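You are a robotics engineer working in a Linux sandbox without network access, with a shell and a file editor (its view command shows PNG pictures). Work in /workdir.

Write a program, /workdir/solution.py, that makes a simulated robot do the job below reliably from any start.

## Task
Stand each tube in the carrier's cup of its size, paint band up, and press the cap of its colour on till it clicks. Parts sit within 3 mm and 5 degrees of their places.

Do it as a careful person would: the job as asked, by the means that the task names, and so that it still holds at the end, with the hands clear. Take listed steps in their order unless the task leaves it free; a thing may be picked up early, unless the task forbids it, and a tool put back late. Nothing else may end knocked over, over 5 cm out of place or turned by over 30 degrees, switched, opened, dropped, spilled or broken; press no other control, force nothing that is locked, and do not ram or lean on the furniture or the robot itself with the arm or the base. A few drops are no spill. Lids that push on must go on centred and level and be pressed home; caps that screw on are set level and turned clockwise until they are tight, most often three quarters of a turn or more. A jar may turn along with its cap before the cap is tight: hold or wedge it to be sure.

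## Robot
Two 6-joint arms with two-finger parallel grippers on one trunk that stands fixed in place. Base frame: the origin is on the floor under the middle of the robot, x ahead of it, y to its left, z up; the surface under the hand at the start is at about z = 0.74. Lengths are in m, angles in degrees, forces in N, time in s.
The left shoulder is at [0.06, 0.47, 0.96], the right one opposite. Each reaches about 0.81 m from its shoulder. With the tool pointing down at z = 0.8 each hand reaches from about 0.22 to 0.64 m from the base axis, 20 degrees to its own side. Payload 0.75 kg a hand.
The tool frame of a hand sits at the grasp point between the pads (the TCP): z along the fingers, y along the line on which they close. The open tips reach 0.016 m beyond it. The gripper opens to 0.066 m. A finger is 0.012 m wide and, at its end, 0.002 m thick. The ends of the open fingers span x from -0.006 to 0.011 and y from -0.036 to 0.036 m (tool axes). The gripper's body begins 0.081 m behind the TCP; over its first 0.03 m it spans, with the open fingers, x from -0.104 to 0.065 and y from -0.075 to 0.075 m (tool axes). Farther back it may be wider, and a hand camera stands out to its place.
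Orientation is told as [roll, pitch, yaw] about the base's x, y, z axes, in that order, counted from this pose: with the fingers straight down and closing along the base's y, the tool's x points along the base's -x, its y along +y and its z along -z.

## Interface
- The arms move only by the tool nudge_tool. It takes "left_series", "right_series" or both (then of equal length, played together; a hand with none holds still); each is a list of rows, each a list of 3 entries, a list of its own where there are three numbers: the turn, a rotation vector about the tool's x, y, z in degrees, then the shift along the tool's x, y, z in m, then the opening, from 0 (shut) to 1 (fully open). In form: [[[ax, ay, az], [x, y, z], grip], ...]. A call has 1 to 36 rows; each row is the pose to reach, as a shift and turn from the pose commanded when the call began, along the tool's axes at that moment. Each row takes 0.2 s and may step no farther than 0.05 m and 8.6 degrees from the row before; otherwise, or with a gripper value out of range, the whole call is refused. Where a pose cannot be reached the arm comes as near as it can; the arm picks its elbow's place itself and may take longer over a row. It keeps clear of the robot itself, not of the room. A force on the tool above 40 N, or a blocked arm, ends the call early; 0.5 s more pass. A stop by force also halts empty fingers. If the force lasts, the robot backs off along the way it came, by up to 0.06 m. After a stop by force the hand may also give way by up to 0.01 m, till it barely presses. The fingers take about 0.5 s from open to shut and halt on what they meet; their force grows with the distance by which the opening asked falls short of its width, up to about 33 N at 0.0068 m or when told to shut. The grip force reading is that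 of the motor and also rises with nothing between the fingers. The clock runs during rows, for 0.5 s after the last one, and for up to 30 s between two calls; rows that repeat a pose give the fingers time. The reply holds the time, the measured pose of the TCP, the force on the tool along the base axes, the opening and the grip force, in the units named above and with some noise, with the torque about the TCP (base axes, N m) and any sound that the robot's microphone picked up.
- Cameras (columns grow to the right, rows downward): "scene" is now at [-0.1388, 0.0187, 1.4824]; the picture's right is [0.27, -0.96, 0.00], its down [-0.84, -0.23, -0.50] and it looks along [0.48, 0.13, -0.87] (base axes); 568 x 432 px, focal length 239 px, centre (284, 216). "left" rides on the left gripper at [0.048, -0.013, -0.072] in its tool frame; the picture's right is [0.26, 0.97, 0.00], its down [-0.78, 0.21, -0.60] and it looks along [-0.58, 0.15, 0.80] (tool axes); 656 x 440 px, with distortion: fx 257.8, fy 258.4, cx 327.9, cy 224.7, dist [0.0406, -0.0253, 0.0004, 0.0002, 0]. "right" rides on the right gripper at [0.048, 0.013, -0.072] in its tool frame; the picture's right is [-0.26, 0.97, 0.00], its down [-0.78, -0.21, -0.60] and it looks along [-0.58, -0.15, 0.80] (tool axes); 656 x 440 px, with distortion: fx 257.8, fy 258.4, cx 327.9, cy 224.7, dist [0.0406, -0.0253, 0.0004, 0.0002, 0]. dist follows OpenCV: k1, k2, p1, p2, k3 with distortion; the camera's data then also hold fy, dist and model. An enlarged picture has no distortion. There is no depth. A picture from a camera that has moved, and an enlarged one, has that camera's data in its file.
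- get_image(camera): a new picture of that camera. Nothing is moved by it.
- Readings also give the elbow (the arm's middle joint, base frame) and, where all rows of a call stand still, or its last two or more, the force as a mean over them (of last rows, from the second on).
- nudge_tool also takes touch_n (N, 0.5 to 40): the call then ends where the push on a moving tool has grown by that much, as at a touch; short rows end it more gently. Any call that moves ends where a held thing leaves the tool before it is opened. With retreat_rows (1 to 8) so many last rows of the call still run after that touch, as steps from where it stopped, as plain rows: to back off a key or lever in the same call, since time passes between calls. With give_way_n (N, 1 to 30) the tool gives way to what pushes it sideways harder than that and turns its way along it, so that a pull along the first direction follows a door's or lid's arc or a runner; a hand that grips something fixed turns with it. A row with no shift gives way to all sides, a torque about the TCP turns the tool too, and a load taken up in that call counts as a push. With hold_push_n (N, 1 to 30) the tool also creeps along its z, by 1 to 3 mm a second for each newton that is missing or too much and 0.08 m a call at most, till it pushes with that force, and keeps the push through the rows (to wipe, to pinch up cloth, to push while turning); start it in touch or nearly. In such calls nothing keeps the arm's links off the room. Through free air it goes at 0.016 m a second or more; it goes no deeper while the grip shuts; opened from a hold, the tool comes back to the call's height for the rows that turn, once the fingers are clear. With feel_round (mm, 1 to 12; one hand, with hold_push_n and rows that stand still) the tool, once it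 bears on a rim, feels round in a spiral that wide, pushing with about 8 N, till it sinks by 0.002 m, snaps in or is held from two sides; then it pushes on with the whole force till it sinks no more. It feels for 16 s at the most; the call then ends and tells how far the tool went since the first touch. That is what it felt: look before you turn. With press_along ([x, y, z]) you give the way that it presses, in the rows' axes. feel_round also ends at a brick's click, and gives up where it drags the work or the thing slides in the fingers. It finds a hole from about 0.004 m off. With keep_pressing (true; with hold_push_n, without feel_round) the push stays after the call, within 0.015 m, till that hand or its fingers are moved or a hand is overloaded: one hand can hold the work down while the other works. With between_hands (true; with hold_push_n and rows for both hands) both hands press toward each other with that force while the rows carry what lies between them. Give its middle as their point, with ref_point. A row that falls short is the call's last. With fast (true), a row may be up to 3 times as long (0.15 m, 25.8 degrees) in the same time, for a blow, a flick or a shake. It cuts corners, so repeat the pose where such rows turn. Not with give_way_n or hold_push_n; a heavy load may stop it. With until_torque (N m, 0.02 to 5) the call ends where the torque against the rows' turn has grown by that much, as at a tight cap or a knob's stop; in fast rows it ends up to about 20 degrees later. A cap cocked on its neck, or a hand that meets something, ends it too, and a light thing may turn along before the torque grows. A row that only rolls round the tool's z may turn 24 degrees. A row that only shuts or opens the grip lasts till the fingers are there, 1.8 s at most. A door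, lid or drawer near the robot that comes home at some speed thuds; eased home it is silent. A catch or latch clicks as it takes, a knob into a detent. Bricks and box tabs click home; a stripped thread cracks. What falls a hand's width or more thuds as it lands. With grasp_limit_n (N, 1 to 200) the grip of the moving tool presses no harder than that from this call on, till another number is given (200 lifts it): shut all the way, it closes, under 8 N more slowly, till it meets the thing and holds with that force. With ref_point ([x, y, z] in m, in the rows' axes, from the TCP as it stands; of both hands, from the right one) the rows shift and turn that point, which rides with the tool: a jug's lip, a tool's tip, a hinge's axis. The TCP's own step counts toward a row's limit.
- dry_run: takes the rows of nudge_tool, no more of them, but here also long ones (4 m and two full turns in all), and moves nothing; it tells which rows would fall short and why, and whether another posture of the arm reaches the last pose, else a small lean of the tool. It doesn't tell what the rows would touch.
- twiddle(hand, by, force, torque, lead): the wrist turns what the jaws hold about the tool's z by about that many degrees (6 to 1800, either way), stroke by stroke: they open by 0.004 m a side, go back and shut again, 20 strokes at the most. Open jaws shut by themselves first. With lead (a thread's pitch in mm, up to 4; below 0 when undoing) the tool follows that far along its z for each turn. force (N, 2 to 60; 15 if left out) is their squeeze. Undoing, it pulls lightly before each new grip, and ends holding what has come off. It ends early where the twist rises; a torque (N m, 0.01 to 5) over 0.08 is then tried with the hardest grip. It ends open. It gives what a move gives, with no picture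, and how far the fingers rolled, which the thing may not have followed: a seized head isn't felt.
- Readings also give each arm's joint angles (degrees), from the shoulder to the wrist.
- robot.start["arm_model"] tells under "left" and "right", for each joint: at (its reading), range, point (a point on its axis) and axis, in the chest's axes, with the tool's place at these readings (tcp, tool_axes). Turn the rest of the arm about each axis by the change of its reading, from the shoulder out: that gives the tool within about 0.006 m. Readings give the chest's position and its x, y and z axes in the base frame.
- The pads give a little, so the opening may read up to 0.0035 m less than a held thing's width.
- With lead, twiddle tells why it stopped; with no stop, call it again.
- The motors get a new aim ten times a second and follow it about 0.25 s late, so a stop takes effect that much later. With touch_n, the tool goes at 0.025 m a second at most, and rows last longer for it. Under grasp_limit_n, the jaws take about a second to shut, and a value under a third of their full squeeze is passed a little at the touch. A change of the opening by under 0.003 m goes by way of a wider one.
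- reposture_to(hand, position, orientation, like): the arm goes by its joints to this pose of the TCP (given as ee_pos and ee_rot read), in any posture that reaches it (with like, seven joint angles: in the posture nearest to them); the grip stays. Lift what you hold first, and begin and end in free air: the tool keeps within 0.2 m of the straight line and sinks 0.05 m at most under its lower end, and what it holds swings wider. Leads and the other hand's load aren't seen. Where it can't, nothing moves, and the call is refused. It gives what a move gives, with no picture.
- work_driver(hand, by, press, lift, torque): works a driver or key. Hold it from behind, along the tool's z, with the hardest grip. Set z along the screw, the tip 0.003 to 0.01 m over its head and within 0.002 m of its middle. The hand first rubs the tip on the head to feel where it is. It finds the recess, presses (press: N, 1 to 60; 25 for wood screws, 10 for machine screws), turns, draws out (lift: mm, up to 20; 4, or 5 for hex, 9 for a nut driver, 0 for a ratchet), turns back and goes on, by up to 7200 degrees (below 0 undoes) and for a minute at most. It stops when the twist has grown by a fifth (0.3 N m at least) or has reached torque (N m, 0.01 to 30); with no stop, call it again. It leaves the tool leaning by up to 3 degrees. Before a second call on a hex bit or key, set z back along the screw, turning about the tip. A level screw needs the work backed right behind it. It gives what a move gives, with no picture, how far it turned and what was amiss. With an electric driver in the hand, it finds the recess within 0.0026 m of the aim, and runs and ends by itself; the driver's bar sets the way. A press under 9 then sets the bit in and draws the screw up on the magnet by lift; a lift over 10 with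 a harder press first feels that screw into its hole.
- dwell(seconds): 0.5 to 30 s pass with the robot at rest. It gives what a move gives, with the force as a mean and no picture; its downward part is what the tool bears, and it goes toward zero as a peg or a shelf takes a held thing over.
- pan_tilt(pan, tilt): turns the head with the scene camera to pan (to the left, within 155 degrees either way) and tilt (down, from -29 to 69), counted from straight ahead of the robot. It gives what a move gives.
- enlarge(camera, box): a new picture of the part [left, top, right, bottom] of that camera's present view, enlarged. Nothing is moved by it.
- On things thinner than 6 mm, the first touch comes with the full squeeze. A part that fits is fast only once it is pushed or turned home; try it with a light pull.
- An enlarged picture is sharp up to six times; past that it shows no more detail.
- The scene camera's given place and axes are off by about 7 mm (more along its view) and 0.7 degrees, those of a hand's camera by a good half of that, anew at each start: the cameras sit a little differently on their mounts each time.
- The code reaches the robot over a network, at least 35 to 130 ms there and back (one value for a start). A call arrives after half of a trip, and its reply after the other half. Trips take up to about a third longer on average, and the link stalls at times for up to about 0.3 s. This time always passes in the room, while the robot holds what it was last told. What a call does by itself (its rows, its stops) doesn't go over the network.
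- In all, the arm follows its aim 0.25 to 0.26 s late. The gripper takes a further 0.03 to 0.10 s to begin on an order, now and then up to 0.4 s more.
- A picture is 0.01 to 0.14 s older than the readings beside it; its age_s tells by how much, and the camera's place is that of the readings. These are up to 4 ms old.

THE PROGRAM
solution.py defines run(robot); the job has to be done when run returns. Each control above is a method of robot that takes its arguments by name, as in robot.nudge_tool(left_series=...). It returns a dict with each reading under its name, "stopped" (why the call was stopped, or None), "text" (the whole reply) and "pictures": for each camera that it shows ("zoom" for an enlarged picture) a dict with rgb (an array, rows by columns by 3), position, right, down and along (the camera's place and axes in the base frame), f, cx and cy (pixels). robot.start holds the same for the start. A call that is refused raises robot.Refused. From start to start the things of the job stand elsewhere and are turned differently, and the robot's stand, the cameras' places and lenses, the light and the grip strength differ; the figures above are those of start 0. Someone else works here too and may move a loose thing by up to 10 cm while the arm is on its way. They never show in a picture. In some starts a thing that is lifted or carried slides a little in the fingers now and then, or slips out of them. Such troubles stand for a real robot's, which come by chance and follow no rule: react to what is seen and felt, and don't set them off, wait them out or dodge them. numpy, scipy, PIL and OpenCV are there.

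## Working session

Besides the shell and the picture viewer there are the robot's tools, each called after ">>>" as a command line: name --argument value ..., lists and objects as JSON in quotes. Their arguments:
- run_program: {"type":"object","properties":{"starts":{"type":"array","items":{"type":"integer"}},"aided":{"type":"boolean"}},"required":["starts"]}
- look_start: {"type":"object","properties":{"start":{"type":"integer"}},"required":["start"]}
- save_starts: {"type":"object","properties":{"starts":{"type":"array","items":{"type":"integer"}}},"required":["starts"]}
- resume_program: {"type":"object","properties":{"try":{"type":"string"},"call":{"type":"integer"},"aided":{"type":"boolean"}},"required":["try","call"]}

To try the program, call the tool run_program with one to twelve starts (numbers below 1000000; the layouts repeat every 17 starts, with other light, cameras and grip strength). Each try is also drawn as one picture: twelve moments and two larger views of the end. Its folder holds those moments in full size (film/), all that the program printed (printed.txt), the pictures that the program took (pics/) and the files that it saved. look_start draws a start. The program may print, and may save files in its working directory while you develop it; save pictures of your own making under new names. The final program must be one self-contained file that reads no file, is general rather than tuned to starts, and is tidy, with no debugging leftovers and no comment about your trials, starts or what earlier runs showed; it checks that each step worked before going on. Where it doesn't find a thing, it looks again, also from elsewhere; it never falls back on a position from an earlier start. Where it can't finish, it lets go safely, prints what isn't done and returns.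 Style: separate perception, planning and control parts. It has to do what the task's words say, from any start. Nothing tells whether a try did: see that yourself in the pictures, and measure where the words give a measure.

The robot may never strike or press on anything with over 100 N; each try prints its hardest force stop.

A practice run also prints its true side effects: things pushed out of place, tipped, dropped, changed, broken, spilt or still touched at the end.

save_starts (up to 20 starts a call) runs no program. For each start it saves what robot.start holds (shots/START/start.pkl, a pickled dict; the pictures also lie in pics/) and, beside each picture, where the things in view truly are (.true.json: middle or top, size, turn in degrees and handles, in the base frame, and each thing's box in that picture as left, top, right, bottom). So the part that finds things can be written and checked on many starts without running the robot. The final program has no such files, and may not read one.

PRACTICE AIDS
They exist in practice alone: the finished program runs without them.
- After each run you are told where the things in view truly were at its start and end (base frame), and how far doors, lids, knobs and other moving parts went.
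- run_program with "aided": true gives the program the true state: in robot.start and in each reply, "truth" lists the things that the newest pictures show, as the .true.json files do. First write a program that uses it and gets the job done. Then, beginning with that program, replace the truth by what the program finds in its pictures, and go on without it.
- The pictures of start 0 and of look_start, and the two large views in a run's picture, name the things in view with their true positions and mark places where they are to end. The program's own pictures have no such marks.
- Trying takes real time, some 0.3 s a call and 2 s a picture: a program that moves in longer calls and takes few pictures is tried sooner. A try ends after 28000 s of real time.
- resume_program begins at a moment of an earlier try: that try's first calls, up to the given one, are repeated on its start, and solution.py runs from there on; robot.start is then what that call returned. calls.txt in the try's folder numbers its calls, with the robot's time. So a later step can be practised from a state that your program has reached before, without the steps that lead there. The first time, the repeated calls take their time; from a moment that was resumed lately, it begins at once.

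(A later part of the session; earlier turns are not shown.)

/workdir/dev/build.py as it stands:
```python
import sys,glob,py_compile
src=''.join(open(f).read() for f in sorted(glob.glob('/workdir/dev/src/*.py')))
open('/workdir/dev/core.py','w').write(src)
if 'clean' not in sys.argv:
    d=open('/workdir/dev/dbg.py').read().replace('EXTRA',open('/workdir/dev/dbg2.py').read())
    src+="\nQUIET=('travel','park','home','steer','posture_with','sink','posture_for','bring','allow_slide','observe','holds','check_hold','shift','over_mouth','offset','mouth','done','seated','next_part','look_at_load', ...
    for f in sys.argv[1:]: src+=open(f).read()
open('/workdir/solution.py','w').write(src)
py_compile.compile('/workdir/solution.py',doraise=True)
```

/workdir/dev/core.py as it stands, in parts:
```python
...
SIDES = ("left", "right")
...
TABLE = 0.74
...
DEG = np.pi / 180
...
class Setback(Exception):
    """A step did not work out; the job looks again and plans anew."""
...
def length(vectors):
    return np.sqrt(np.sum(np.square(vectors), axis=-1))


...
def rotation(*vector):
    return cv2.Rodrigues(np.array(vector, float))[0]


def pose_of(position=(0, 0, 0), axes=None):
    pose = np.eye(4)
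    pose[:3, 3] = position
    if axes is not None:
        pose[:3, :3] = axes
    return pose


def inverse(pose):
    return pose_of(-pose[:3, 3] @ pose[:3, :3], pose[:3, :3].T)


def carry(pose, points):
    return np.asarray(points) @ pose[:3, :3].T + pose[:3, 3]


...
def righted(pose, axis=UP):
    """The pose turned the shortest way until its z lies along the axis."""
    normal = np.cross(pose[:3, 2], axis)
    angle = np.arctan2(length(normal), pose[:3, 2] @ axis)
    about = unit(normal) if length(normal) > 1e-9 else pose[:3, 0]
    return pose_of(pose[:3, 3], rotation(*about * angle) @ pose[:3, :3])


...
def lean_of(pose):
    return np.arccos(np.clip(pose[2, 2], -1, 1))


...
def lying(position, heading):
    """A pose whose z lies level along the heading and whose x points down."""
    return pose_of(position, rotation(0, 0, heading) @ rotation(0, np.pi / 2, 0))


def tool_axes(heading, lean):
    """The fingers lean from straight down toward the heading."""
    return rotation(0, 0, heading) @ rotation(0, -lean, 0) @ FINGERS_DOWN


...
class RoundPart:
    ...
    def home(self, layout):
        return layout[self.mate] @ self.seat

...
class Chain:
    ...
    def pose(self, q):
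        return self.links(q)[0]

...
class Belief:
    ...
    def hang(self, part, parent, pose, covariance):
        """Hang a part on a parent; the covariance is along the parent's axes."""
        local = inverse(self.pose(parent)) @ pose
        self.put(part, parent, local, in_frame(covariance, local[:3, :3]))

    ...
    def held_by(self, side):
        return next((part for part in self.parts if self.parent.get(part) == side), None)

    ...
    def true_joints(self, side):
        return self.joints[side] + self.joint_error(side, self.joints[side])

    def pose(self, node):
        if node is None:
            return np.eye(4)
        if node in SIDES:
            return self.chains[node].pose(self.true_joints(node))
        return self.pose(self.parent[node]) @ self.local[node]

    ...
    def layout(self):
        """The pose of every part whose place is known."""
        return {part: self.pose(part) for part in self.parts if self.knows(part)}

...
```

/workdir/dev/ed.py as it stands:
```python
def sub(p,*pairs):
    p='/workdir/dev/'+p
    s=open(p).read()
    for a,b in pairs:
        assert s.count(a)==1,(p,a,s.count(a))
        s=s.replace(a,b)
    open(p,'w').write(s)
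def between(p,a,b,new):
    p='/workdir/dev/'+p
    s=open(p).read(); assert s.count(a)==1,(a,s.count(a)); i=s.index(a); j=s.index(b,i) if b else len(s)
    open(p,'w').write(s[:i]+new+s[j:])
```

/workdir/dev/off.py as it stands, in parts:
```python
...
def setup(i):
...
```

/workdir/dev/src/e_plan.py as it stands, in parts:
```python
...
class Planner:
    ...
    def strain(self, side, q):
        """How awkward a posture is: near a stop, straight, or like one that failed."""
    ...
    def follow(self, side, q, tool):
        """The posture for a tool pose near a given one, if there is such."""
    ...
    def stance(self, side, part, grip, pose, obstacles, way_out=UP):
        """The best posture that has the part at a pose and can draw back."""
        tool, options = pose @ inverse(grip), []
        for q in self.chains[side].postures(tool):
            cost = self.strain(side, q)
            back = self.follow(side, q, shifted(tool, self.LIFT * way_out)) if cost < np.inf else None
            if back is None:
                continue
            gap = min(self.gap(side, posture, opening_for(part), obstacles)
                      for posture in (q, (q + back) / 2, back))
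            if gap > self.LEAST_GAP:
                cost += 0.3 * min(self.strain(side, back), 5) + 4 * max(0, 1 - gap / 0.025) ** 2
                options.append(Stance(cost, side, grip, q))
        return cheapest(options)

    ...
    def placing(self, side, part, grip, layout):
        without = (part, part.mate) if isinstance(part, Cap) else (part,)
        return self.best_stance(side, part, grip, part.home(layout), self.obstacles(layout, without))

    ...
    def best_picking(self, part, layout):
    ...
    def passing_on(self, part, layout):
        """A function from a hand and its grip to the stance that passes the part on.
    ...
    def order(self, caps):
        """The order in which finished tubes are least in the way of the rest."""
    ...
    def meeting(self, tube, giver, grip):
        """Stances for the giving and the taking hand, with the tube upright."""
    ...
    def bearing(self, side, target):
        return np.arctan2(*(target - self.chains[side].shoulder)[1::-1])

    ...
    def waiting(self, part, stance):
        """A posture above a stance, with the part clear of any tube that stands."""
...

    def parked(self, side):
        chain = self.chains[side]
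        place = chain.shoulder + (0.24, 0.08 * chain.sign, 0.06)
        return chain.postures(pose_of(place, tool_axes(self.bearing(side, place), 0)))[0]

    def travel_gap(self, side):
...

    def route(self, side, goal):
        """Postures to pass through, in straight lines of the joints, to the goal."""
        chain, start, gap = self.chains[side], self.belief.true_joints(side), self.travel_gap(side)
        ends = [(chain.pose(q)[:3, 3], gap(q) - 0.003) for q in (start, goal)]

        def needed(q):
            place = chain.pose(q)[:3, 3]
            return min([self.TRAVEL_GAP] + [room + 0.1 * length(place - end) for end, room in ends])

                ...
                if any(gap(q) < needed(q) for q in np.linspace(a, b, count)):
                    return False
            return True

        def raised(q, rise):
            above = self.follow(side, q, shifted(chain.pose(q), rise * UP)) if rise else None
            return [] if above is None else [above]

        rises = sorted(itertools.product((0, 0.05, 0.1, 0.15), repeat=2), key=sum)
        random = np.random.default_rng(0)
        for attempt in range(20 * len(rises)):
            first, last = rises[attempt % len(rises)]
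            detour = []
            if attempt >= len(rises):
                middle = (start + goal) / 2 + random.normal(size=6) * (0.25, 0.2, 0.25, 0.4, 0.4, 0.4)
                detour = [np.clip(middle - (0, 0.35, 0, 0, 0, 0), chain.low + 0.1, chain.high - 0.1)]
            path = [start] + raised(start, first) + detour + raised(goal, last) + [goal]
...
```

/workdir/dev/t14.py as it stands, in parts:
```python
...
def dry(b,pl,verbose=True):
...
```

```bash
cd /workdir/dev; python3 - <<'E'
from ed import *
sub('src/e_plan.py',('''    def parked(self, side):
        chain = self.chains[side]
        place = chain.shoulder + (0.24, 0.08 * chain.sign, 0.06)
        return chain.postures(pose_of(place, tool_axes(self.bearing(side, place), 0)))[0]
''','''    def dangles(self, side):
        """Whether the hand's load hangs so far below the grip that it must stay upright."""
        held = self.belief.held_by(side)
        return held is not None and inverse(self.belief.local[held])[2, 3] > 0.025

    def parked(self, side):
        chain = self.chains[side]
        place = chain.shoulder + (0.24, 0.08 * chain.sign, 0.06)
        posture = chain.postures(pose_of(place, tool_axes(self.bearing(side, place), 0)))[0]
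        if self.dangles(side):
            axis = self.belief.local[self.belief.held_by(side)][:3, 2]
            posture[4] -= np.clip(np.arctan2(-axis[0], -axis[2]), 0, np.pi / 2)
        return posture
'''))
between('src/e_plan.py','        rises = sorted(itertools.product((0, 0.05',None,'''        def paths():
            rises = sorted(itertools.product((0, 0.05, 0.1, 0.15), repeat=2), key=sum)
            legs = [([start] + raised(start, first), raised(goal, last) + [goal])
                    for first, last in rises]
            for head, tail in legs if self.dangles(side) else ():
                yield head + self.steadied(side, head[-1], tail[0]) + tail
            for head, tail in legs:
                yield head + tail
            random = np.random.default_rng(0)
            for head, tail in 20 * legs:
                detour = random.normal((0, -0.35, 0, 0, 0, 0), (0.25, 0.2, 0.25, 0.4, 0.4, 0.4))
                detour = np.clip((start + goal) / 2 + detour, chain.low + 0.1, chain.high - 0.1)
                yield head + [detour] + tail

        for path in filter(clear, paths()):
            return path[1:]
        raise Setback("there is no free way for the %s arm" % side)

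''')
sub('src/e_plan.py',('''    def route(self, side, goal):''','''    def steadied(self, side, start, goal):
        """Postures between two others, with the wrist set to keep the load upright."""
        chain, grip = self.chains[side], self.belief.local[self.belief.held_by(side)]
        postures = []
        for q in np.linspace(start, goal, 6)[1:-1]:
            tool = righted(chain.pose(q) @ grip) @ inverse(grip)
            postures.append(self.follow(side, q, tool))
        return [q for q in postures if q is not None]

    def route(self, side, goal):'''))
E
python3 build.py; cat > t33.py <<'E'
"""lean of a handed-over tube along its routes"""
from off import *
import sys
def lean_along(b,pl,side,part,goal):
    path=[b.true_joints(side)]+pl.route(side,goal)
    L=[lean_of(b.chains[side].pose(q)@b.local[part])/DEG for a,c in zip(path,path[1:]) for q in np.linspace(a,c,12)]
    tr=sum(np.max(np.abs(c-a)) for a,c in zip(path,path[1:]))/DEG
    return '%2.0f(%d,%.0f)'%(max(L),len(path),tr)
for i in (3,4,8,11,14,16):
    b,pl=setup(i); order=pl.order(list(pl.caps.values()))
    for cap in order:
        part=cap.mate; L=b.layout(); st=pl.best_picking(part,L)
        b.joints[st.side]=st.q; b.hang(part,st.side,b.pose(st.side)@st.grip,np.eye(6)); side=st.side
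        g=b.local[part]; d=pl.placing(side,part,g,L); t=pl.passing_on(part,L)(side,g) if d.cost>pl.EASY else d
        if t.cost<d.cost and t.side!=side:
            gi,ta=pl.meeting(part,side,t.grip); b.joints[ta.side]=ta.q; b.hang(part,ta.side,b.pose(ta.side)@ta.grip,np.eye(6)); b.joints[side]=pl.parked(side); side=ta.side
            d=pl.placing(side,part,b.local[part],b.layout()); w=pl.waiting(part,d); out=[]
            for mode in (0,1):
                pk=pl.parked(side)
                if not mode: pl.dangles=lambda s:False
                b.joints[side]=ta.q; out.append(lean_along(b,pl,side,part,w)); b.joints[side]=w; out.append(lean_along(b,pl,side,part,pk))
                if not mode: del pl.dangles
                out.append('|')
            print(i,part.name,*out,ta.q/DEG,w/DEG,pk/DEG,b.chains[side].pose(pk)[:3,3])
        for p in (part,cap): b.hang(p,p.mate,p.home(b.layout()),np.eye(6))
        for s in SIDES: b.joints[s]=pl.parked(s)
E
python3 t33.py
```

```text
3 yellow tube  9(2,64)  1(2,72) |  1(6,79)  0(6,72) | [ 39.42  22.1   96.01 -85.02 -59.43  63.17] [ 36.49  52.25  65.   -20.83 -18.31  18.73] [-18.43 -19.49 117.71   0.     1.78   0.  ] [ 0.49 -0.61  1.19]
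4 green tube 24(2,178) 11(2,98) | 12(3,178) 11(3,116) | [ 46.56  12.3  105.22 -79.97 -32.15  66.67] [ 34.15  57.61  48.57  98.04 -23.14 -90.84] [-18.43 -19.48 117.72   0.     9.76  -0.  ] [ 0.48 -0.61  1.16]
4 blue tube  0(2,26)  6(2,77) |  0(6,26)  6(5,158) | [ 46.56  12.3  105.22 -79.97 -32.15  66.67] [ 23.33  33.23  79.39 -76.56 -16.29  70.73] [-18.43 -19.48 117.72   0.     9.76  -0.  ] [ 0.48 -0.61  1.16]
4 red tube  5(2,67)  1(2,45) |  0(6,71)  0(6,107) | [ 46.56  12.3  105.22 -79.97 -32.15  66.67] [ 26.7   20.33 101.38 -13.03 -14.04  11.64] [-18.43 -19.48 117.72   0.     9.76  -0.  ] [ 0.48 -0.61  1.16]
4 yellow tube  5(2,69)  1(2,45) |  0(6,70)  0(6,55) | [ 46.56  12.3  105.22 -79.97 -32.15  66.67] [ 26.09  10.13 117.21 -11.13 -19.64   9.29] [-18.43 -19.48 117.72   0.     9.76  -0.  ] [ 0.48 -0.61  1.16]
8 yellow tube 12(2,78)  0(2,72) |  1(6,96)  0(6,72) | [ 39.43  22.12  95.98 -85.01 -59.42  63.16] [ 34.95  52.08  65.35  -6.72 -17.54   6.06] [-18.43 -19.48 117.71   0.     1.77  -0.  ] [ 0.49 -0.61  1.19]
11 yellow tube  7(2,49)  1(2,75) |  1(6,66)  0(6,86) | [ 39.38  22.14  95.94 -85.05 -59.47  63.19] [ 21.43  56.01  57.39 -35.88 -16.23  33.1 ] [-18.43 -19.48 117.71   0.     1.77   0.  ] [ 0.49 -0.61  1.19]
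11 red tube 21(2,169)  8(2,89) | 21(2,169)  9(4,150) | [ 46.53  12.32 105.24 -79.93 -32.19  66.61] [ 31.61  37.21  72.32  88.93 -19.56 -82.24] [-18.43 -19.48 117.71   0.     9.77   0.  ] [ 0.48 -0.61  1.16]
11 blue tube  5(2,64)  1(2,46) |  0(6,72)  0(6,61) | [ 46.53  12.32 105.24 -79.93 -32.19  66.61] [ 27.77  24.33  94.82 -15.54 -11.53  14.24] [-18.43 -19.48 117.71   0.     9.77   0.  ] [ 0.48 -0.61  1.16]
11 green tube  7(2,86)  0(2,51) |  0(6,91)  0(6,54) | [ 46.53  12.32 105.24 -79.93 -32.19  66.61] [ 32.98  13.9  111.6    6.24 -17.59  -5.34] [-18.43 -19.48 117.71   0.     9.77   0.  ] [ 0.48 -0.61  1.16]
14 yellow tube  5(2,70)  1(2,50) |  0(6,70)  0(6,55) | [ 46.55  12.31 105.23 -79.95 -32.16  66.63] [ 31.39  28.22 106.07  -9.84 -26.57   7.39] [-18.43 -19.48 117.72   0.     9.77  -0.  ] [ 0.48 -0.61  1.16]
16 yellow tube  0(2,30)  6(2,64) |  0(6,30)  5(4,101) | [ 46.56  12.32 105.23 -79.92 -32.16  66.61] [ 18.65  42.7   78.06 -64.34 -24.72  54.53] [-18.43 -19.49 117.72   0.     9.77   0.  ] [ 0.48 -0.61  1.16]
16 red tube 26(2,123)  1(2,48) | 27(4,161)  0(6,78) | [  40.23   20.52   92.78   83.44   55.81 -106.38] [ 29.32  28.85  87.14 -17.81  -8.37  16.8 ] [-18.43 -19.49 117.72   0.     9.77   0.  ] [ 0.48 -0.61  1.16]
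16 blue tube 10(2,107)  1(2,56) |  7(4,119)  0(6,90) | [ 46.56  12.32 105.23 -79.92 -32.16  66.61] [ 37.71  25.05  93.6   27.4  -11.87 -25.13] [-18.43 -19.49 117.72   0.     9.77   0.  ] [ 0.48 -0.61  1.16]
```

```bash
cd /workdir/dev; python3 - <<'E'
from ed import *
between('src/e_plan.py','    def steadied(self','    def route(self','')
sub('src/e_plan.py',('''            for head, tail in legs if self.dangles(side) else ():
                yield head + self.steadied(side, head[-1], tail[0]) + tail
''',''),
('''        """The best posture that has the part at a pose and can draw back."""
        tool, options = pose @ inverse(grip), []
        for q in self.chains[side].postures(tool):
            cost = self.strain(side, q)
''','''        """The best posture that has the part at a pose and can draw back."""
        tool, options = pose @ inverse(grip), []
        for q in self.chains[side].postures(tool):
            roll = abs(q[3] - self.belief.joints[side][3])
            cost = self.strain(side, q) + 0.4 * roll * self.dangles(side)
'''))
E
python3 build.py; sed -n '/def route/,$p' src/e_plan.py; python3 t33.py
```

```text
    def route(self, side, goal):
        """Postures to pass through, in straight lines of the joints, to the goal."""
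        chain, start, gap = self.chains[side], self.belief.true_joints(side), self.travel_gap(side)
        ends = [(chain.pose(q)[:3, 3], gap(q) - 0.003) for q in (start, goal)]

        def needed(q):
            place = chain.pose(q)[:3, 3]
            return min([self.TRAVEL_GAP] + [room + 0.1 * length(place - end) for end, room in ends])

        def clear(path):
            for a, b in zip(path, path[1:]):
                count = int(np.max(np.abs(b - a)) / (3 * DEG)) + 2
                if any(gap(q) < needed(q) for q in np.linspace(a, b, count)):
                    return False
            return True

        def raised(q, rise):
            above = self.follow(side, q, shifted(chain.pose(q), rise * UP)) if rise else None
            return [] if above is None else [above]

        def paths():
            rises = sorted(itertools.product((0, 0.05, 0.1, 0.15), repeat=2), key=sum)
            legs = [([start] + raised(start, first), raised(goal, last) + [goal])
                    for first, last in rises]
            for head, tail in legs:
                yield head + tail
            random = np.random.default_rng(0)
            for head, tail in 20 * legs:
                detour = random.normal((0, -0.35, 0, 0, 0, 0), (0.25, 0.2, 0.25, 0.4, 0.4, 0.4))
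                detour = np.clip((start + goal) / 2 + detour, chain.low + 0.1, chain.high - 0.1)
                yield head + [detour] + tail

        for path in filter(clear, paths()):
            return path[1:]
        raise Setback("there is no free way for the %s arm" % side)

3 yellow tube  9(2,64)  1(2,72) |  9(2,64)  1(2,72) | [ 39.42  22.1   96.01 -85.02 -59.43  63.17] [ 36.49  52.25  65.   -20.83 -18.31  18.73] [-18.43 -19.49 117.71   0.     1.78   0.  ] [ 0.49 -0.61  1.19]
4 green tube  3(2,57)  6(2,89) |  3(2,57)  6(2,89) | [ 46.56  12.3  105.22 -79.97 -32.15  66.67] [ 34.15  57.61  48.57 -81.96  23.14  89.16] [-18.43 -19.48 117.72   0.     9.76  -0.  ] [ 0.48 -0.61  1.16]
4 blue tube  1(2,38) 17(2,98) |  1(2,38) 17(2,98) | [ 46.56  12.3  105.22 -79.97 -32.15  66.67] [ 16.84  39.83  67.49 -97.74 -41.04  84.05] [-18.43 -19.48 117.72   0.     9.76  -0.  ] [ 0.48 -0.61  1.16]
4 red tube  0(2,32) 14(2,87) |  0(2,32) 14(2,87) | [ 46.56  12.3  105.22 -79.97 -32.15  66.67] [ 14.82  27.02  90.21 -87.28 -42.48  69.04] [-18.43 -19.48 117.72   0.     9.76  -0.  ] [ 0.48 -0.61  1.16]
4 yellow tube  1(2,37) 18(2,91) |  1(2,37) 18(2,91) | [ 46.56  12.3  105.22 -79.97 -32.15  66.67] [  9.57  21.12 100.1  -91.46 -55.84  64.02] [-18.43 -19.48 117.72   0.     9.76  -0.  ] [ 0.48 -0.61  1.16]
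8 yellow tube  5(2,40)  3(2,73) |  5(2,40)  3(2,73) | [ 39.43  22.12  95.98 -85.01 -59.42  63.16] [ 31.34  53.2   63.09 -45.17 -22.02  40.21] [-18.43 -19.48 117.71   0.     1.77  -0.  ] [ 0.49 -0.61  1.19]
11 yellow tube  7(2,49)  1(2,75) |  7(2,49)  1(2,75) | [ 39.38  22.14  95.94 -85.05 -59.47  63.19] [ 21.43  56.01  57.39 -35.88 -16.23  33.1 ] [-18.43 -19.48 117.71   0.     1.77   0.  ] [ 0.49 -0.61  1.19]
11 red tube  0(2,39) 14(2,97) |  0(2,39) 14(2,97) | [ 46.53  12.32 105.24 -79.93 -32.19  66.61] [ 17.24  40.36  66.56 -97.06 -32.18  86.65] [-18.43 -19.48 117.71   0.     9.77   0.  ] [ 0.48 -0.61  1.16]
11 blue tube  0(2,27) 10(2,80) |  0(2,27) 10(2,80) | [ 46.53  12.32 105.24 -79.93 -32.19  66.61] [ 19.69  27.64  89.2  -79.55 -30.17  67.31] [-18.43 -19.48 117.71   0.     9.77   0.  ] [ 0.48 -0.61  1.16]
11 green tube  0(2,23)  7(2,64) |  0(2,23)  7(2,64) | [ 46.53  12.32 105.24 -79.93 -32.19  66.61] [ 23.25  16.21 108.02 -63.79 -29.57  51.26] [-18.43 -19.48 117.71   0.     9.77   0.  ] [ 0.48 -0.61  1.16]
14 yellow tube  1(2,27) 12(2,76) |  1(2,27) 12(2,76) | [ 46.55  12.31 105.23 -79.95 -32.16  66.63] [ 19.49  34.24  94.51 -76.26 -45.26  52.8 ] [-18.43 -19.48 117.72   0.     9.77  -0.  ] [ 0.48 -0.61  1.16]
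16 yellow tube  0(2,33) 11(2,82) |  0(2,33) 11(2,82) | [ 46.56  12.32 105.23 -79.92 -32.16  66.61] [ 15.43  45.73  72.11 -81.61 -34.94  66.89] [-18.43 -19.49 117.72   0.     9.77   0.  ] [ 0.48 -0.61  1.16]
16 red tube  3(2,104) 19(2,98) |  3(2,104) 19(2,98) | [  40.23   20.52   92.78   83.44   55.81 -106.38] [ 43.18  39.09  68.93  98.41 -48.51 -81.56] [-18.43 -19.49 117.72   0.     9.77   0.  ] [ 0.48 -0.61  1.16]
16 blue tube  3(2,41)  4(3,110) |  3(2,41)  4(3,110) | [ 46.56  12.32 105.23 -79.92 -32.16  66.61] [ 33.42  25.19  93.37 -38.54 -13.16  35.13] [-18.43 -19.49 117.72   0.     9.77   0.  ] [ 0.48 -0.61  1.16]
```

```bash
cd /workdir/dev; sed -i 's/0.4 \* roll \* self.dangles/0.12 * roll * self.dangles/' src/e_plan.py; python3 build.py; python3 t33.py
```

```text
3 yellow tube  9(2,64)  1(2,72) |  9(2,64)  1(2,72) | [ 39.42  22.1   96.01 -85.02 -59.43  63.17] [ 36.49  52.25  65.   -20.83 -18.31  18.73] [-18.43 -19.49 117.71   0.     1.78   0.  ] [ 0.49 -0.61  1.19]
4 green tube  3(2,57)  6(2,89) |  3(2,57)  6(2,89) | [ 46.56  12.3  105.22 -79.97 -32.15  66.67] [ 34.15  57.61  48.57 -81.96  23.14  89.16] [-18.43 -19.48 117.72   0.     9.76  -0.  ] [ 0.48 -0.61  1.16]
4 blue tube  0(2,26)  6(2,77) |  0(2,26)  6(2,77) | [ 46.56  12.3  105.22 -79.97 -32.15  66.67] [ 23.33  33.23  79.39 -76.56 -16.29  70.73] [-18.43 -19.48 117.72   0.     9.76  -0.  ] [ 0.48 -0.61  1.16]
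4 red tube  5(2,67)  1(2,45) |  5(2,67)  1(2,45) | [ 46.56  12.3  105.22 -79.97 -32.15  66.67] [ 26.7   20.33 101.38 -13.03 -14.04  11.64] [-18.43 -19.48 117.72   0.     9.76  -0.  ] [ 0.48 -0.61  1.16]
4 yellow tube  5(2,69)  1(2,45) |  5(2,69)  1(2,45) | [ 46.56  12.3  105.22 -79.97 -32.15  66.67] [ 26.09  10.13 117.21 -11.13 -19.64   9.29] [-18.43 -19.48 117.72   0.     9.76  -0.  ] [ 0.48 -0.61  1.16]
8 yellow tube 12(2,78)  0(2,72) | 12(2,78)  0(2,72) | [ 39.43  22.12  95.98 -85.01 -59.42  63.16] [ 34.95  52.08  65.35  -6.72 -17.54   6.06] [-18.43 -19.48 117.71   0.     1.77  -0.  ] [ 0.49 -0.61  1.19]
11 yellow tube  7(2,49)  1(2,75) |  7(2,49)  1(2,75) | [ 39.38  22.14  95.94 -85.05 -59.47  63.19] [ 21.43  56.01  57.39 -35.88 -16.23  33.1 ] [-18.43 -19.48 117.71   0.     1.77   0.  ] [ 0.49 -0.61  1.19]
11 red tube  1(2,33)  8(2,89) |  1(2,33)  8(2,89) | [ 46.53  12.32 105.24 -79.93 -32.19  66.61] [ 20.51  37.18  72.36 -88.84 -19.45  82.18] [-18.43 -19.48 117.71   0.     9.77   0.  ] [ 0.48 -0.61  1.16]
11 blue tube  5(2,64)  1(2,46) |  5(2,64)  1(2,46) | [ 46.53  12.32 105.24 -79.93 -32.19  66.61] [ 27.77  24.33  94.82 -15.54 -11.53  14.24] [-18.43 -19.48 117.71   0.     9.77   0.  ] [ 0.48 -0.61  1.16]
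11 green tube  7(2,86)  0(2,51) |  7(2,86)  0(2,51) | [ 46.53  12.32 105.24 -79.93 -32.19  66.61] [ 32.98  13.9  111.6    6.24 -17.59  -5.34] [-18.43 -19.48 117.71   0.     9.77   0.  ] [ 0.48 -0.61  1.16]
14 yellow tube  5(2,70)  1(2,50) |  5(2,70)  1(2,50) | [ 46.55  12.31 105.23 -79.95 -32.16  66.63] [ 31.39  28.22 106.07  -9.84 -26.57   7.39] [-18.43 -19.48 117.72   0.     9.77  -0.  ] [ 0.48 -0.61  1.16]
16 yellow tube  0(2,30)  6(2,64) |  0(2,30)  6(2,64) | [ 46.56  12.32 105.23 -79.92 -32.16  66.61] [ 18.65  42.7   78.06 -64.34 -24.72  54.53] [-18.43 -19.49 117.72   0.     9.77   0.  ] [ 0.48 -0.61  1.16]
16 red tube 26(2,123)  1(2,48) | 26(2,123)  1(2,48) | [  40.23   20.52   92.78   83.44   55.81 -106.38] [ 29.32  28.85  87.14 -17.81  -8.37  16.8 ] [-18.43 -19.49 117.72   0.     9.77   0.  ] [ 0.48 -0.61  1.16]
16 blue tube  3(2,41)  4(3,110) |  3(2,41)  4(3,110) | [ 46.56  12.32 105.23 -79.92 -32.16  66.61] [ 33.42  25.19  93.37 -38.54 -13.16  35.13] [-18.43 -19.49 117.72   0.     9.77   0.  ] [ 0.48 -0.61  1.16]
```

```bash
cd /workdir/dev; cat > t34.py <<'E'
"""dry plan on random layouts"""
from t14 import *
def random_layout(seed):
    r=np.random.default_rng(seed); b,pl=setup(seed%17)
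    x0=r.choice([.34,.39,.44,.49]); y0=r.choice([.24,.29,.34,.39])
    b.fixtures=[]
    for col,dy in (('yellow',0),('red',-.128),('blue',.064),('green',-.064)):
        t=pl.tubes[col]; b.hang(t,None,lying((x0,y0+dy,TABLE+t.height_in_rack),np.pi if col=='yellow' else 0),np.eye(6))
        for al in (-.04,.04): b.fixtures.append(np.r_[x0+al,y0+dy,TABLE+.018,0,1,0,.04,.009])
    while 1:
        c=pose_of((r.uniform(.39,.65),r.uniform(-.17,.09),TABLE),rotation(0,0,r.uniform(0,6.28)))
        pts=carry(c,[(x,y,0) for x in np.linspace(-.145,.145,9) for y in (-.047,0,.035)])
        if not np.any((np.abs(pts[:,0]-x0)<.09)&(pts[:,1]>y0-.18)) and pts[:,0].min()>.23: break
    b.hang(pl.carrier,None,c,np.eye(6)); taken=[]
    for cap in pl.caps.values():
        while 1:
            p=np.array([r.uniform(.27,.69),r.uniform(-.45,.09),TABLE+cap.half])
            if length(pts[:,:2]-p[:2]).min()>.04 and all(length(p-q)>.06 for q in taken) and not(abs(p[0]-x0)<.11 and p[1]>y0-.2) and length(p[:2]-(.06,-.47))<.66: break
        taken.append(p); b.hang(cap,None,pose_of(p),np.eye(6))
    return b,pl,c
if __name__=='__main__':
  for seed in range(int(sys.argv[1]),int(sys.argv[2])):
    b,pl,c=random_layout(seed)
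    try: ok,txt=dry(b,pl)
    except Setback as e: ok,txt=False,str(e)
    print(seed,ok,'%.2f %.2f %.0f'%(c[0,3],c[1,3],np.arctan2(c[1,0],c[0,0])/DEG),txt,flush=True)
E
(python3 t34.py 0 50 > /tmp/rA.txt 2>&1 &) ; timeout 570 python3 t34.py 50 100 > /tmp/rB.txt 2>&1; cat /tmp/rA.txt /tmp/rB.txt | awk '{print $2}' | sort | uniq -c; grep -h False /tmp/rA.txt /tmp/rB.txt | cut -c1-330
```

```text
      9 False
     90 True
15 False 0.60 -0.08 16 bt:L72(5.8)>H72[0.5 71] bc:R40(1.5)[0.8 52] rt:L72(7.6)[5.8 148] rc:R30(0.4)[0.1 52] yt:L80(2.3)[0.6 148] yc:R30(0.3)[0.0 52] gt:NOPICK gc:NOPICK
19 False 0.63 -0.10 22 bt:L72(5.9)>H72[0.5 71] bc:R48(1.7)[0.5 52] rt:L72(6.4)>H72[0.3 148] rc:R30(0.3)[0.2 52] gt:NOPICK gc:NOPICK yt:L72(6.1)>H72[0.2 148] yc:R30(0.3)[0.0 52]
28 False 0.62 0.03 12 bt:L72(2.3)[1.7 71] bc:R30(7.9)>TL48(2.6)[1.5 52] rt:L72(1.6)[0.3 148] rc:L40(1.2)[0.5 52] yt:L80(1.9)[0.1 148] yc:R40(0.7)[0.1 52] gt:NOPICK gc:NOPICK
32 False 0.63 -0.06 -162 yt:NOPICK yc:NOPICK rt:L90(8.8)>H72[1.3 148] rc:R48(2.9)[1.8 52] bt:L72(5.7)>H72[0.4 148] bc:R40(0.7)[0.1 52] gt:L80(2.3)[0.9 148] gc:R30(0.3)[0.0 52]
50 False 0.61 -0.03 -10 bt:L72(6.1)>H80[0.2 71] bc:R48(2.0)[1.0 52] rt:L72(1.8)[0.4 148] rc:R40(1.0)[0.2 52] yt:L80(1.9)[0.0 148] yc:R30(0.5)[0.2 52] gt:NOPICK gc:NOPICK
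63 False 0.65 -0.12 -178 yt:NOPICK yc:NOPICK rt:L72(6.9)>H72[0.7 148] rc:R48(1.7)[0.8 52] bt:L72(5.6)>H72[0.3 148] bc:R40(0.6)[0.0 52] gt:L72(5.4)>H72[0.2 148] gc:R30(0.3)[0.0 52]
84 False 0.62 0.02 -42 bt:L72(4.1)[3.5 71] bc:L55(4.6)[1.7 52] rt:L72(1.6)[0.3 148] rc:R55(4.4)[1.8 52] yt:L80(1.8)[0.1 148] yc:L30(0.2)[0.0 52] gt:L72(13.7)>H65[7.9 148] gc:NOPICK
89 False 0.59 0.02 7 bt:L72(1.2)[0.6 71] bc:R55(4.8)[1.6 52] rt:L72(2.0)[0.1 148] rc:R48(1.1)[0.4 52] yt:L80(1.8)[0.1 148] yc:R30(0.4)[0.2 52] gt:NOPICK gc:NOPICK
94 False 0.60 0.02 16 gt:NOPICK gc:R30(12.3)>TL55(6.8)[3.9 52] bt:L72(1.3)[0.7 148] bc:R55(4.7)[1.9 52] rt:L72(1.2)[0.2 148] rc:R40(1.2)[0.5 52] yt:L80(1.9)[0.1 148] yc:R30(0.3)[0.1 52]
```

>>> run_program --starts '[61,62,63,64,65,66,67,68,69,70,71,72]' --aided true

```text
start 61: the program ran to its end; ended at 687 s after 789 calls; force stops 0; side effects: none; picture: runs/029_start61/film.png
truly, at the start (base frame, m): tube carrier middle [0.593, 0.089, 0.763], turned -123.0 degrees; yellow banded tube middle [0.39, 0.392, 0.766], turned -90.0 degrees; red banded tube middle [0.39, 0.264, 0.77], turned -90.0 degrees; blue banded tube middle [0.39, 0.456, 0.773], turned -90.0 degrees; green banded tube middle [0.39, 0.328, 0.777], turned -90.0 degrees; end cap middle [0.537, -0.099, 0.75], turned 8.0 degrees; end cap middle [0.594, -0.122, 0.75], turned 144.0 degrees; end cap middle [0.302, -0.261, 0.75], turned -74.0 degrees; end cap middle [0.424, -0.139, 0.75], turned -101.0 degrees
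truly, at the end (base frame, m): tube carrier middle [0.593, 0.089, 0.763], turned -123.0 degrees; yellow banded tube middle [0.655, 0.174, 0.813], turned 69.0 degrees; red banded tube middle [0.619, 0.12, 0.813], turned -125.0 degrees; blue banded tube middle [0.582, 0.06, 0.813], turned -132.0 degrees; green banded tube middle [0.541, -0.003, 0.813], turned -114.0 degrees; end cap middle [0.655, 0.174, 0.871], turned 175.0 degrees; end cap middle [0.619, 0.12, 0.871], turned -46.0 degrees; end cap middle [0.582, 0.06, 0.871], turned 81.0 degrees; end cap middle [0.541, -0.003, 0.871], turned 167.0 degrees
All tubes stand and all caps clicked.

start 62: the program ran to its end; ended at 734 s after 828 calls; force stops 0; side effects: none; picture: runs/029_start62/film.png
truly, at the start (base frame, m): tube carrier middle [0.643, -0.16, 0.763], turned -179.0 degrees; yellow banded tube middle [0.44, 0.392, 0.766], turned -90.0 degrees; red banded tube middle [0.44, 0.264, 0.77], turned -90.0 degrees; blue banded tube middle [0.44, 0.456, 0.773], turned -90.0 degrees; green banded tube middle [0.44, 0.328, 0.777], turned -90.0 degrees; end cap middle [0.484, -0.032, 0.75], turned -176.0 degrees; end cap middle [0.479, -0.32, 0.75], turned -9.0 degrees; end cap middle [0.321, -0.076, 0.75], turned -63.0 degrees; end cap middle [0.301, -0.254, 0.75], turned 77.0 degrees
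truly, at the end (base frame, m): tube carrier middle [0.643, -0.16, 0.763], turned -179.0 degrees; yellow banded tube middle [0.748, -0.164, 0.813], turned -38.0 degrees; red banded tube middle [0.683, -0.165, 0.813], turned 154.0 degrees; blue banded tube middle [0.613, -0.166, 0.813], turned 140.0 degrees; green banded tube middle [0.538, -0.167, 0.813], turned 140.0 degrees; end cap middle [0.748, -0.164, 0.871], turned 134.0 degrees; end cap middle [0.683, -0.165, 0.871], turned 0.0 degrees; end cap middle [0.613, -0.166, 0.871], turned 19.0 degrees; end cap middle [0.538, -0.167, 0.871], turned -82.0 degrees
All tubes stand and all caps clicked.

start 63: the program ran to its end; ended at 698 s after 778 calls; force stops 0; side effects: none; picture: runs/029_start63/film.png
truly, at the start (base frame, m): tube carrier middle [0.432, 0.05, 0.763], turned 92.0 degrees; yellow banded tube middle [0.34, 0.392, 0.766], turned -90.0 degrees; red banded tube middle [0.34, 0.264, 0.77], turned -90.0 degrees; blue banded tube middle [0.34, 0.456, 0.773], turned -90.0 degrees; green banded tube middle [0.34, 0.328, 0.777], turned -90.0 degrees; end cap middle [0.281, 0.072, 0.75], turned -172.0 degrees; end cap middle [0.283, -0.292, 0.75], turned -112.0 degrees; end cap middle [0.275, -0.197, 0.75], turned 80.0 degrees; end cap middle [0.347, -0.355, 0.75], turned 116.0 degrees
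truly, at the end (base frame, m): tube carrier middle [0.432, 0.05, 0.763], turned 92.0 degrees; yellow banded tube middle [0.431, -0.056, 0.813], turned 81.0 degrees; red banded tube middle [0.428, 0.009, 0.813], turned -138.0 degrees; blue banded tube middle [0.425, 0.079, 0.813], turned -133.0 degrees; green banded tube middle [0.422, 0.154, 0.813], turned -129.0 degrees; end cap middle [0.431, -0.056, 0.871], turned 121.0 degrees; end cap middle [0.428, 0.009, 0.871], turned 111.0 degrees; end cap middle [0.425, 0.079, 0.871], turned -101.0 degrees; end cap middle [0.422, 0.154, 0.871], turned 167.0 degrees
Setback: the red cap isn't seen where it was
Setback: the blue cap isn't seen where it was
All tubes stand and all caps clicked.

start 64: the program ran to its end; ended at 628 s after 697 calls; force stops 0; side effects: none; picture: runs/029_start64/film.png
truly, at the start (base frame, m): tube carrier middle [0.515, 0.009, 0.763], turned -9.0 degrees; yellow banded tube middle [0.49, 0.392, 0.766], turned -90.0 degrees; red banded tube middle [0.49, 0.264, 0.77], turned -90.0 degrees; blue banded tube middle [0.49, 0.456, 0.773], turned -90.0 degrees; green banded tube middle [0.49, 0.328, 0.777], turned -90.0 degrees; end cap middle [0.619, -0.122, 0.75], turned 39.0 degrees; end cap middle [0.518, -0.17, 0.75], turned -17.0 degrees; end cap middle [0.391, -0.126, 0.75], turned 174.0 degrees; end cap middle [0.559, -0.26, 0.75], turned -15.0 degrees
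truly, at the end (base frame, m): tube carrier middle [0.516, 0.01, 0.763], turned -9.0 degrees; yellow banded tube middle [0.413, 0.032, 0.813], turned 38.0 degrees; red banded tube middle [0.477, 0.021, 0.813], turned -135.0 degrees; blue banded tube middle [0.546, 0.01, 0.813], turned -139.0 degrees; green banded tube middle [0.62, -0.001, 0.813], turned -145.0 degrees; end cap middle [0.413, 0.032, 0.871], turned 61.0 degrees; end cap middle [0.477, 0.021, 0.871], turned 35.0 degrees; end cap middle [0.546, 0.01, 0.871], turned -85.0 degrees; end cap middle [0.62, -0.001, 0.871], turned -75.0 degrees
All tubes stand and all caps clicked.

start 65: the program ran to its end; ended at 683 s after 765 calls; force stops 0; side effects: none; picture: runs/029_start65/film.png
truly, at the start (base frame, m): tube carrier middle [0.492, -0.067, 0.763], turned 136.0 degrees; yellow banded tube middle [0.39, 0.242, 0.766], turned -90.0 degrees; red banded tube middle [0.39, 0.114, 0.77], turned -90.0 degrees; blue banded tube middle [0.39, 0.306, 0.773], turned -90.0 degrees; green banded tube middle [0.39, 0.178, 0.777], turned -90.0 degrees; end cap middle [0.309, -0.191, 0.75], turned 12.0 degrees; end cap middle [0.305, -0.1, 0.75], turned 112.0 degrees; end cap middle [0.416, -0.297, 0.75], turned 176.0 degrees; end cap middle [0.494, -0.255, 0.75], turned -7.0 degrees
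truly, at the end (base frame, m): tube carrier middle [0.492, -0.067, 0.763], turned 136.0 degrees; yellow banded tube middle [0.563, -0.144, 0.813], turned -28.0 degrees; red banded tube middle [0.516, -0.099, 0.813], turned -167.0 degrees; blue banded tube middle [0.466, -0.051, 0.813], turned -145.0 degrees; green banded tube middle [0.412, 0.002, 0.813], turned -134.0 degrees; end cap middle [0.563, -0.144, 0.871], turned 148.0 degrees; end cap middle [0.516, -0.099, 0.871], turned -81.0 degrees; end cap middle [0.466, -0.051, 0.871], turned -38.0 degrees; end cap middle [0.412, 0.002, 0.871], turned -120.0 degrees
Setback: the blue tube isn't seen where it was
All tubes stand and all caps clicked.

start 66: the program ran to its end; ended at 735 s after 829 calls; force stops 0; side effects: none; picture: runs/029_start66/film.png
truly, at the start (base frame, m): tube carrier middle [0.571, 0.064, 0.763], turned -124.0 degrees; yellow banded tube middle [0.49, 0.392, 0.766], turned -90.0 degrees; red banded tube middle [0.49, 0.264, 0.77], turned -90.0 degrees; blue banded tube middle [0.49, 0.456, 0.773], turned -90.0 degrees; green banded tube middle [0.49, 0.328, 0.777], turned -90.0 degrees; end cap middle [0.57, -0.153, 0.75], turned -156.0 degrees; end cap middle [0.493, -0.247, 0.75], turned -53.0 degrees; end cap middle [0.39, -0.043, 0.75], turned 8.0 degrees; end cap middle [0.49, -0.416, 0.75], turned -137.0 degrees
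truly, at the end (base frame, m): tube carrier middle [0.571, 0.064, 0.763], turned -124.0 degrees; yellow banded tube middle [0.635, 0.147, 0.813], turned 63.0 degrees; red banded tube middle [0.598, 0.094, 0.813], turned -121.0 degrees; blue banded tube middle [0.559, 0.036, 0.813], turned -138.0 degrees; green banded tube middle [0.517, -0.026, 0.813], turned -115.0 degrees; end cap middle [0.635, 0.147, 0.871], turned -109.0 degrees; end cap middle [0.598, 0.094, 0.871], turned -159.0 degrees; end cap middle [0.559, 0.036, 0.871], turned 60.0 degrees; end cap middle [0.517, -0.026, 0.871], turned 58.0 degrees
Setback: the yellow cap isn't seen where it was
All tubes stand and all caps clicked.

start 67: the program ran to its end; ended at 727 s after 799 calls; force stops 0; side effects: none; picture: runs/029_start67/film.png
truly, at the start (base frame, m): tube carrier middle [0.601, -0.111, 0.763], turned 142.0 degrees; yellow banded tube middle [0.44, 0.242, 0.766], turned -90.0 degrees; red banded tube middle [0.44, 0.114, 0.77], turned -90.0 degrees; blue banded tube middle [0.44, 0.306, 0.773], turned -90.0 degrees; green banded tube middle [0.44, 0.178, 0.777], turned -90.0 degrees; end cap middle [0.415, -0.404, 0.75], turned -38.0 degrees; end cap middle [0.457, -0.327, 0.75], turned -70.0 degrees; end cap middle [0.414, -0.178, 0.75], turned -160.0 degrees; end cap middle [0.373, 0.006, 0.75], turned 9.0 degrees
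truly, at the end (base frame, m): tube carrier middle [0.602, -0.111, 0.763], turned 142.0 degrees; yellow banded tube middle [0.681, -0.18, 0.813], turned -36.0 degrees; red banded tube middle [0.63, -0.141, 0.813], turned 120.0 degrees; blue banded tube middle [0.574, -0.098, 0.813], turned 153.0 degrees; green banded tube middle [0.515, -0.052, 0.813], turned -158.0 degrees; end cap middle [0.681, -0.18, 0.871], turned -167.0 degrees; end cap middle [0.63, -0.141, 0.871], turned 72.0 degrees; end cap middle [0.574, -0.098, 0.871], turned -38.0 degrees; end cap middle [0.515, -0.052, 0.871], turned 12.0 degrees
All tubes stand and all caps clicked.

start 68: the program ran to its end; ended at 695 s after 712 calls; force stops 0; side effects: none; picture: runs/029_start68/film.png
truly, at the start (base frame, m): tube carrier middle [0.391, 0.06, 0.763], turned -93.0 degrees; yellow banded tube middle [0.34, 0.392, 0.766], turned -90.0 degrees; red banded tube middle [0.34, 0.264, 0.77], turned -90.0 degrees; blue banded tube middle [0.34, 0.456, 0.773], turned -90.0 degrees; green banded tube middle [0.34, 0.328, 0.777], turned -90.0 degrees; end cap middle [0.335, -0.129, 0.75], turned 92.0 degrees; end cap middle [0.383, -0.328, 0.75], turned 136.0 degrees; end cap middle [0.283, -0.054, 0.75], turned -11.0 degrees; end cap middle [0.533, -0.067, 0.75], turned 142.0 degrees
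truly, at the end (base frame, m): tube carrier middle [0.391, 0.06, 0.763], turned -93.0 degrees; yellow banded tube middle [0.403, 0.165, 0.813], turned 36.0 degrees; red banded tube middle [0.399, 0.099, 0.813], turned -136.0 degrees; blue banded tube middle [0.395, 0.03, 0.813], turned -141.0 degrees; green banded tube middle [0.392, -0.045, 0.813], turned -144.0 degrees; end cap middle [0.403, 0.165, 0.871], turned -11.0 degrees; end cap middle [0.399, 0.099, 0.871], turned 42.0 degrees; end cap middle [0.395, 0.03, 0.871], turned -23.0 degrees; end cap middle [0.392, -0.045, 0.871], turned 149.0 degrees
All tubes stand and all caps clicked.

start 69: the program ran to its end; ended at 628 s after 711 calls; force stops 0; side effects: none; picture: runs/029_start69/film.png
truly, at the start (base frame, m): tube carrier middle [0.524, 0.045, 0.763], turned 9.0 degrees; yellow banded tube middle [0.49, 0.392, 0.766], turned -90.0 degrees; red banded tube middle [0.49, 0.264, 0.77], turned -90.0 degrees; blue banded tube middle [0.49, 0.456, 0.773], turned -90.0 degrees; green banded tube middle [0.49, 0.328, 0.777], turned -90.0 degrees; end cap middle [0.513, -0.096, 0.75], turned -36.0 degrees; end cap middle [0.433, -0.069, 0.75], turned -14.0 degrees; end cap middle [0.423, -0.214, 0.75], turned 63.0 degrees; end cap middle [0.39, -0.149, 0.75], turned -85.0 degrees
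truly, at the end (base frame, m): tube carrier middle [0.525, 0.045, 0.763], turned 9.0 degrees; yellow banded tube middle [0.42, 0.035, 0.813], turned 35.0 degrees; red banded tube middle [0.484, 0.045, 0.813], turned -131.0 degrees; blue banded tube middle [0.553, 0.055, 0.813], turned -131.0 degrees; green banded tube middle [0.627, 0.067, 0.813], turned -143.0 degrees; end cap middle [0.42, 0.035, 0.871], turned 3.0 degrees; end cap middle [0.484, 0.045, 0.871], turned -26.0 degrees; end cap middle [0.553, 0.055, 0.871], turned 73.0 degrees; end cap middle [0.627, 0.067, 0.871], turned -66.0 degrees
All tubes stand and all caps clicked.

start 70: the program ran to its end; ended at 680 s after 722 calls; force stops 0; side effects: none; picture: runs/029_start70/film.png
truly, at the start (base frame, m): tube carrier middle [0.548, 0.013, 0.763], turned -176.0 degrees; yellow banded tube middle [0.34, 0.342, 0.766], turned -90.0 degrees; red banded tube middle [0.34, 0.214, 0.77], turned -90.0 degrees; blue banded tube middle [0.34, 0.406, 0.773], turned -90.0 degrees; green banded tube middle [0.34, 0.278, 0.777], turned -90.0 degrees; end cap middle [0.345, -0.178, 0.75], turned 99.0 degrees; end cap middle [0.342, -0.117, 0.75], turned -44.0 degrees; end cap middle [0.29, -0.419, 0.75], turned 140.0 degrees; end cap middle [0.363, -0.292, 0.75], turned 124.0 degrees
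truly, at the end (base frame, m): tube carrier middle [0.548, 0.013, 0.763], turned -176.0 degrees; yellow banded tube middle [0.653, 0.015, 0.813], turned 58.0 degrees; red banded tube middle [0.588, 0.01, 0.813], turned -147.0 degrees; blue banded tube middle [0.518, 0.005, 0.813], turned -135.0 degrees; green banded tube middle [0.444, -0.001, 0.813], turned -136.0 degrees; end cap middle [0.653, 0.015, 0.871], turned 153.0 degrees; end cap middle [0.588, 0.01, 0.871], turned -51.0 degrees; end cap middle [0.518, 0.005, 0.871], turned -65.0 degrees; end cap middle [0.444, -0.001, 0.871], turned -1.0 degrees
All tubes stand and all caps clicked.

start 71: the program ran to its end; ended at 658 s after 740 calls; force stops 0; side effects: none; picture: runs/029_start71/film.png
truly, at the start (base frame, m): tube carrier middle [0.534, -0.013, 0.763], turned -177.0 degrees; yellow banded tube middle [0.39, 0.342, 0.766], turned -90.0 degrees; red banded tube middle [0.39, 0.214, 0.77], turned -90.0 degrees; blue banded tube middle [0.39, 0.406, 0.773], turned -90.0 degrees; green banded tube middle [0.39, 0.278, 0.777], turned -90.0 degrees; end cap middle [0.365, -0.272, 0.75], turned 3.0 degrees; end cap middle [0.325, 0.089, 0.75], turned 157.0 degrees; end cap middle [0.438, -0.216, 0.75], turned 90.0 degrees; end cap middle [0.468, -0.288, 0.75], turned -145.0 degrees
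truly, at the end (base frame, m): tube carrier middle [0.535, -0.013, 0.763], turned -177.0 degrees; yellow banded tube middle [0.64, -0.013, 0.813], turned -23.0 degrees; red banded tube middle [0.575, -0.017, 0.813], turned -148.0 degrees; blue banded tube middle [0.505, -0.021, 0.813], turned -137.0 degrees; green banded tube middle [0.43, -0.026, 0.813], turned -147.0 degrees; end cap middle [0.64, -0.013, 0.871], turned 15.0 degrees; end cap middle [0.575, -0.017, 0.871], turned 100.0 degrees; end cap middle [0.505, -0.021, 0.871], turned -126.0 degrees; end cap middle [0.43, -0.026, 0.871], turned 89.0 degrees
All tubes stand and all caps clicked.

start 72: the program ran to its end; ended at 775 s after 842 calls; force stops 0; side effects: none; picture: runs/029_start72/film.png
truly, at the start (base frame, m): tube carrier middle [0.634, -0.172, 0.763], turned 30.0 degrees; yellow banded tube middle [0.44, 0.292, 0.766], turned -90.0 degrees; red banded tube middle [0.44, 0.164, 0.77], turned -90.0 degrees; blue banded tube middle [0.44, 0.356, 0.773], turned -90.0 degrees; green banded tube middle [0.44, 0.228, 0.777], turned -90.0 degrees; end cap middle [0.686, -0.387, 0.75], turned -52.0 degrees; end cap middle [0.305, -0.207, 0.75], turned 16.0 degrees; end cap middle [0.503, -0.446, 0.75], turned 113.0 degrees; end cap middle [0.366, -0.061, 0.75], turned -9.0 degrees
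truly, at the end (base frame, m): tube carrier middle [0.634, -0.172, 0.763], turned 30.0 degrees; yellow banded tube middle [0.539, -0.219, 0.813], turned -37.0 degrees; red banded tube middle [0.596, -0.187, 0.813], turned 142.0 degrees; blue banded tube middle [0.657, -0.152, 0.813], turned 173.0 degrees; green banded tube middle [0.722, -0.115, 0.813], turned 120.0 degrees; end cap middle [0.539, -0.219, 0.871], turned -30.0 degrees; end cap middle [0.596, -0.187, 0.871], turned -154.0 degrees; end cap middle [0.657, -0.152, 0.871], turned -97.0 degrees; end cap middle [0.722, -0.115, 0.871], turned -26.0 degrees
Setback: the yellow tube isn't seen where it was
All tubes stand and all caps clicked.
```

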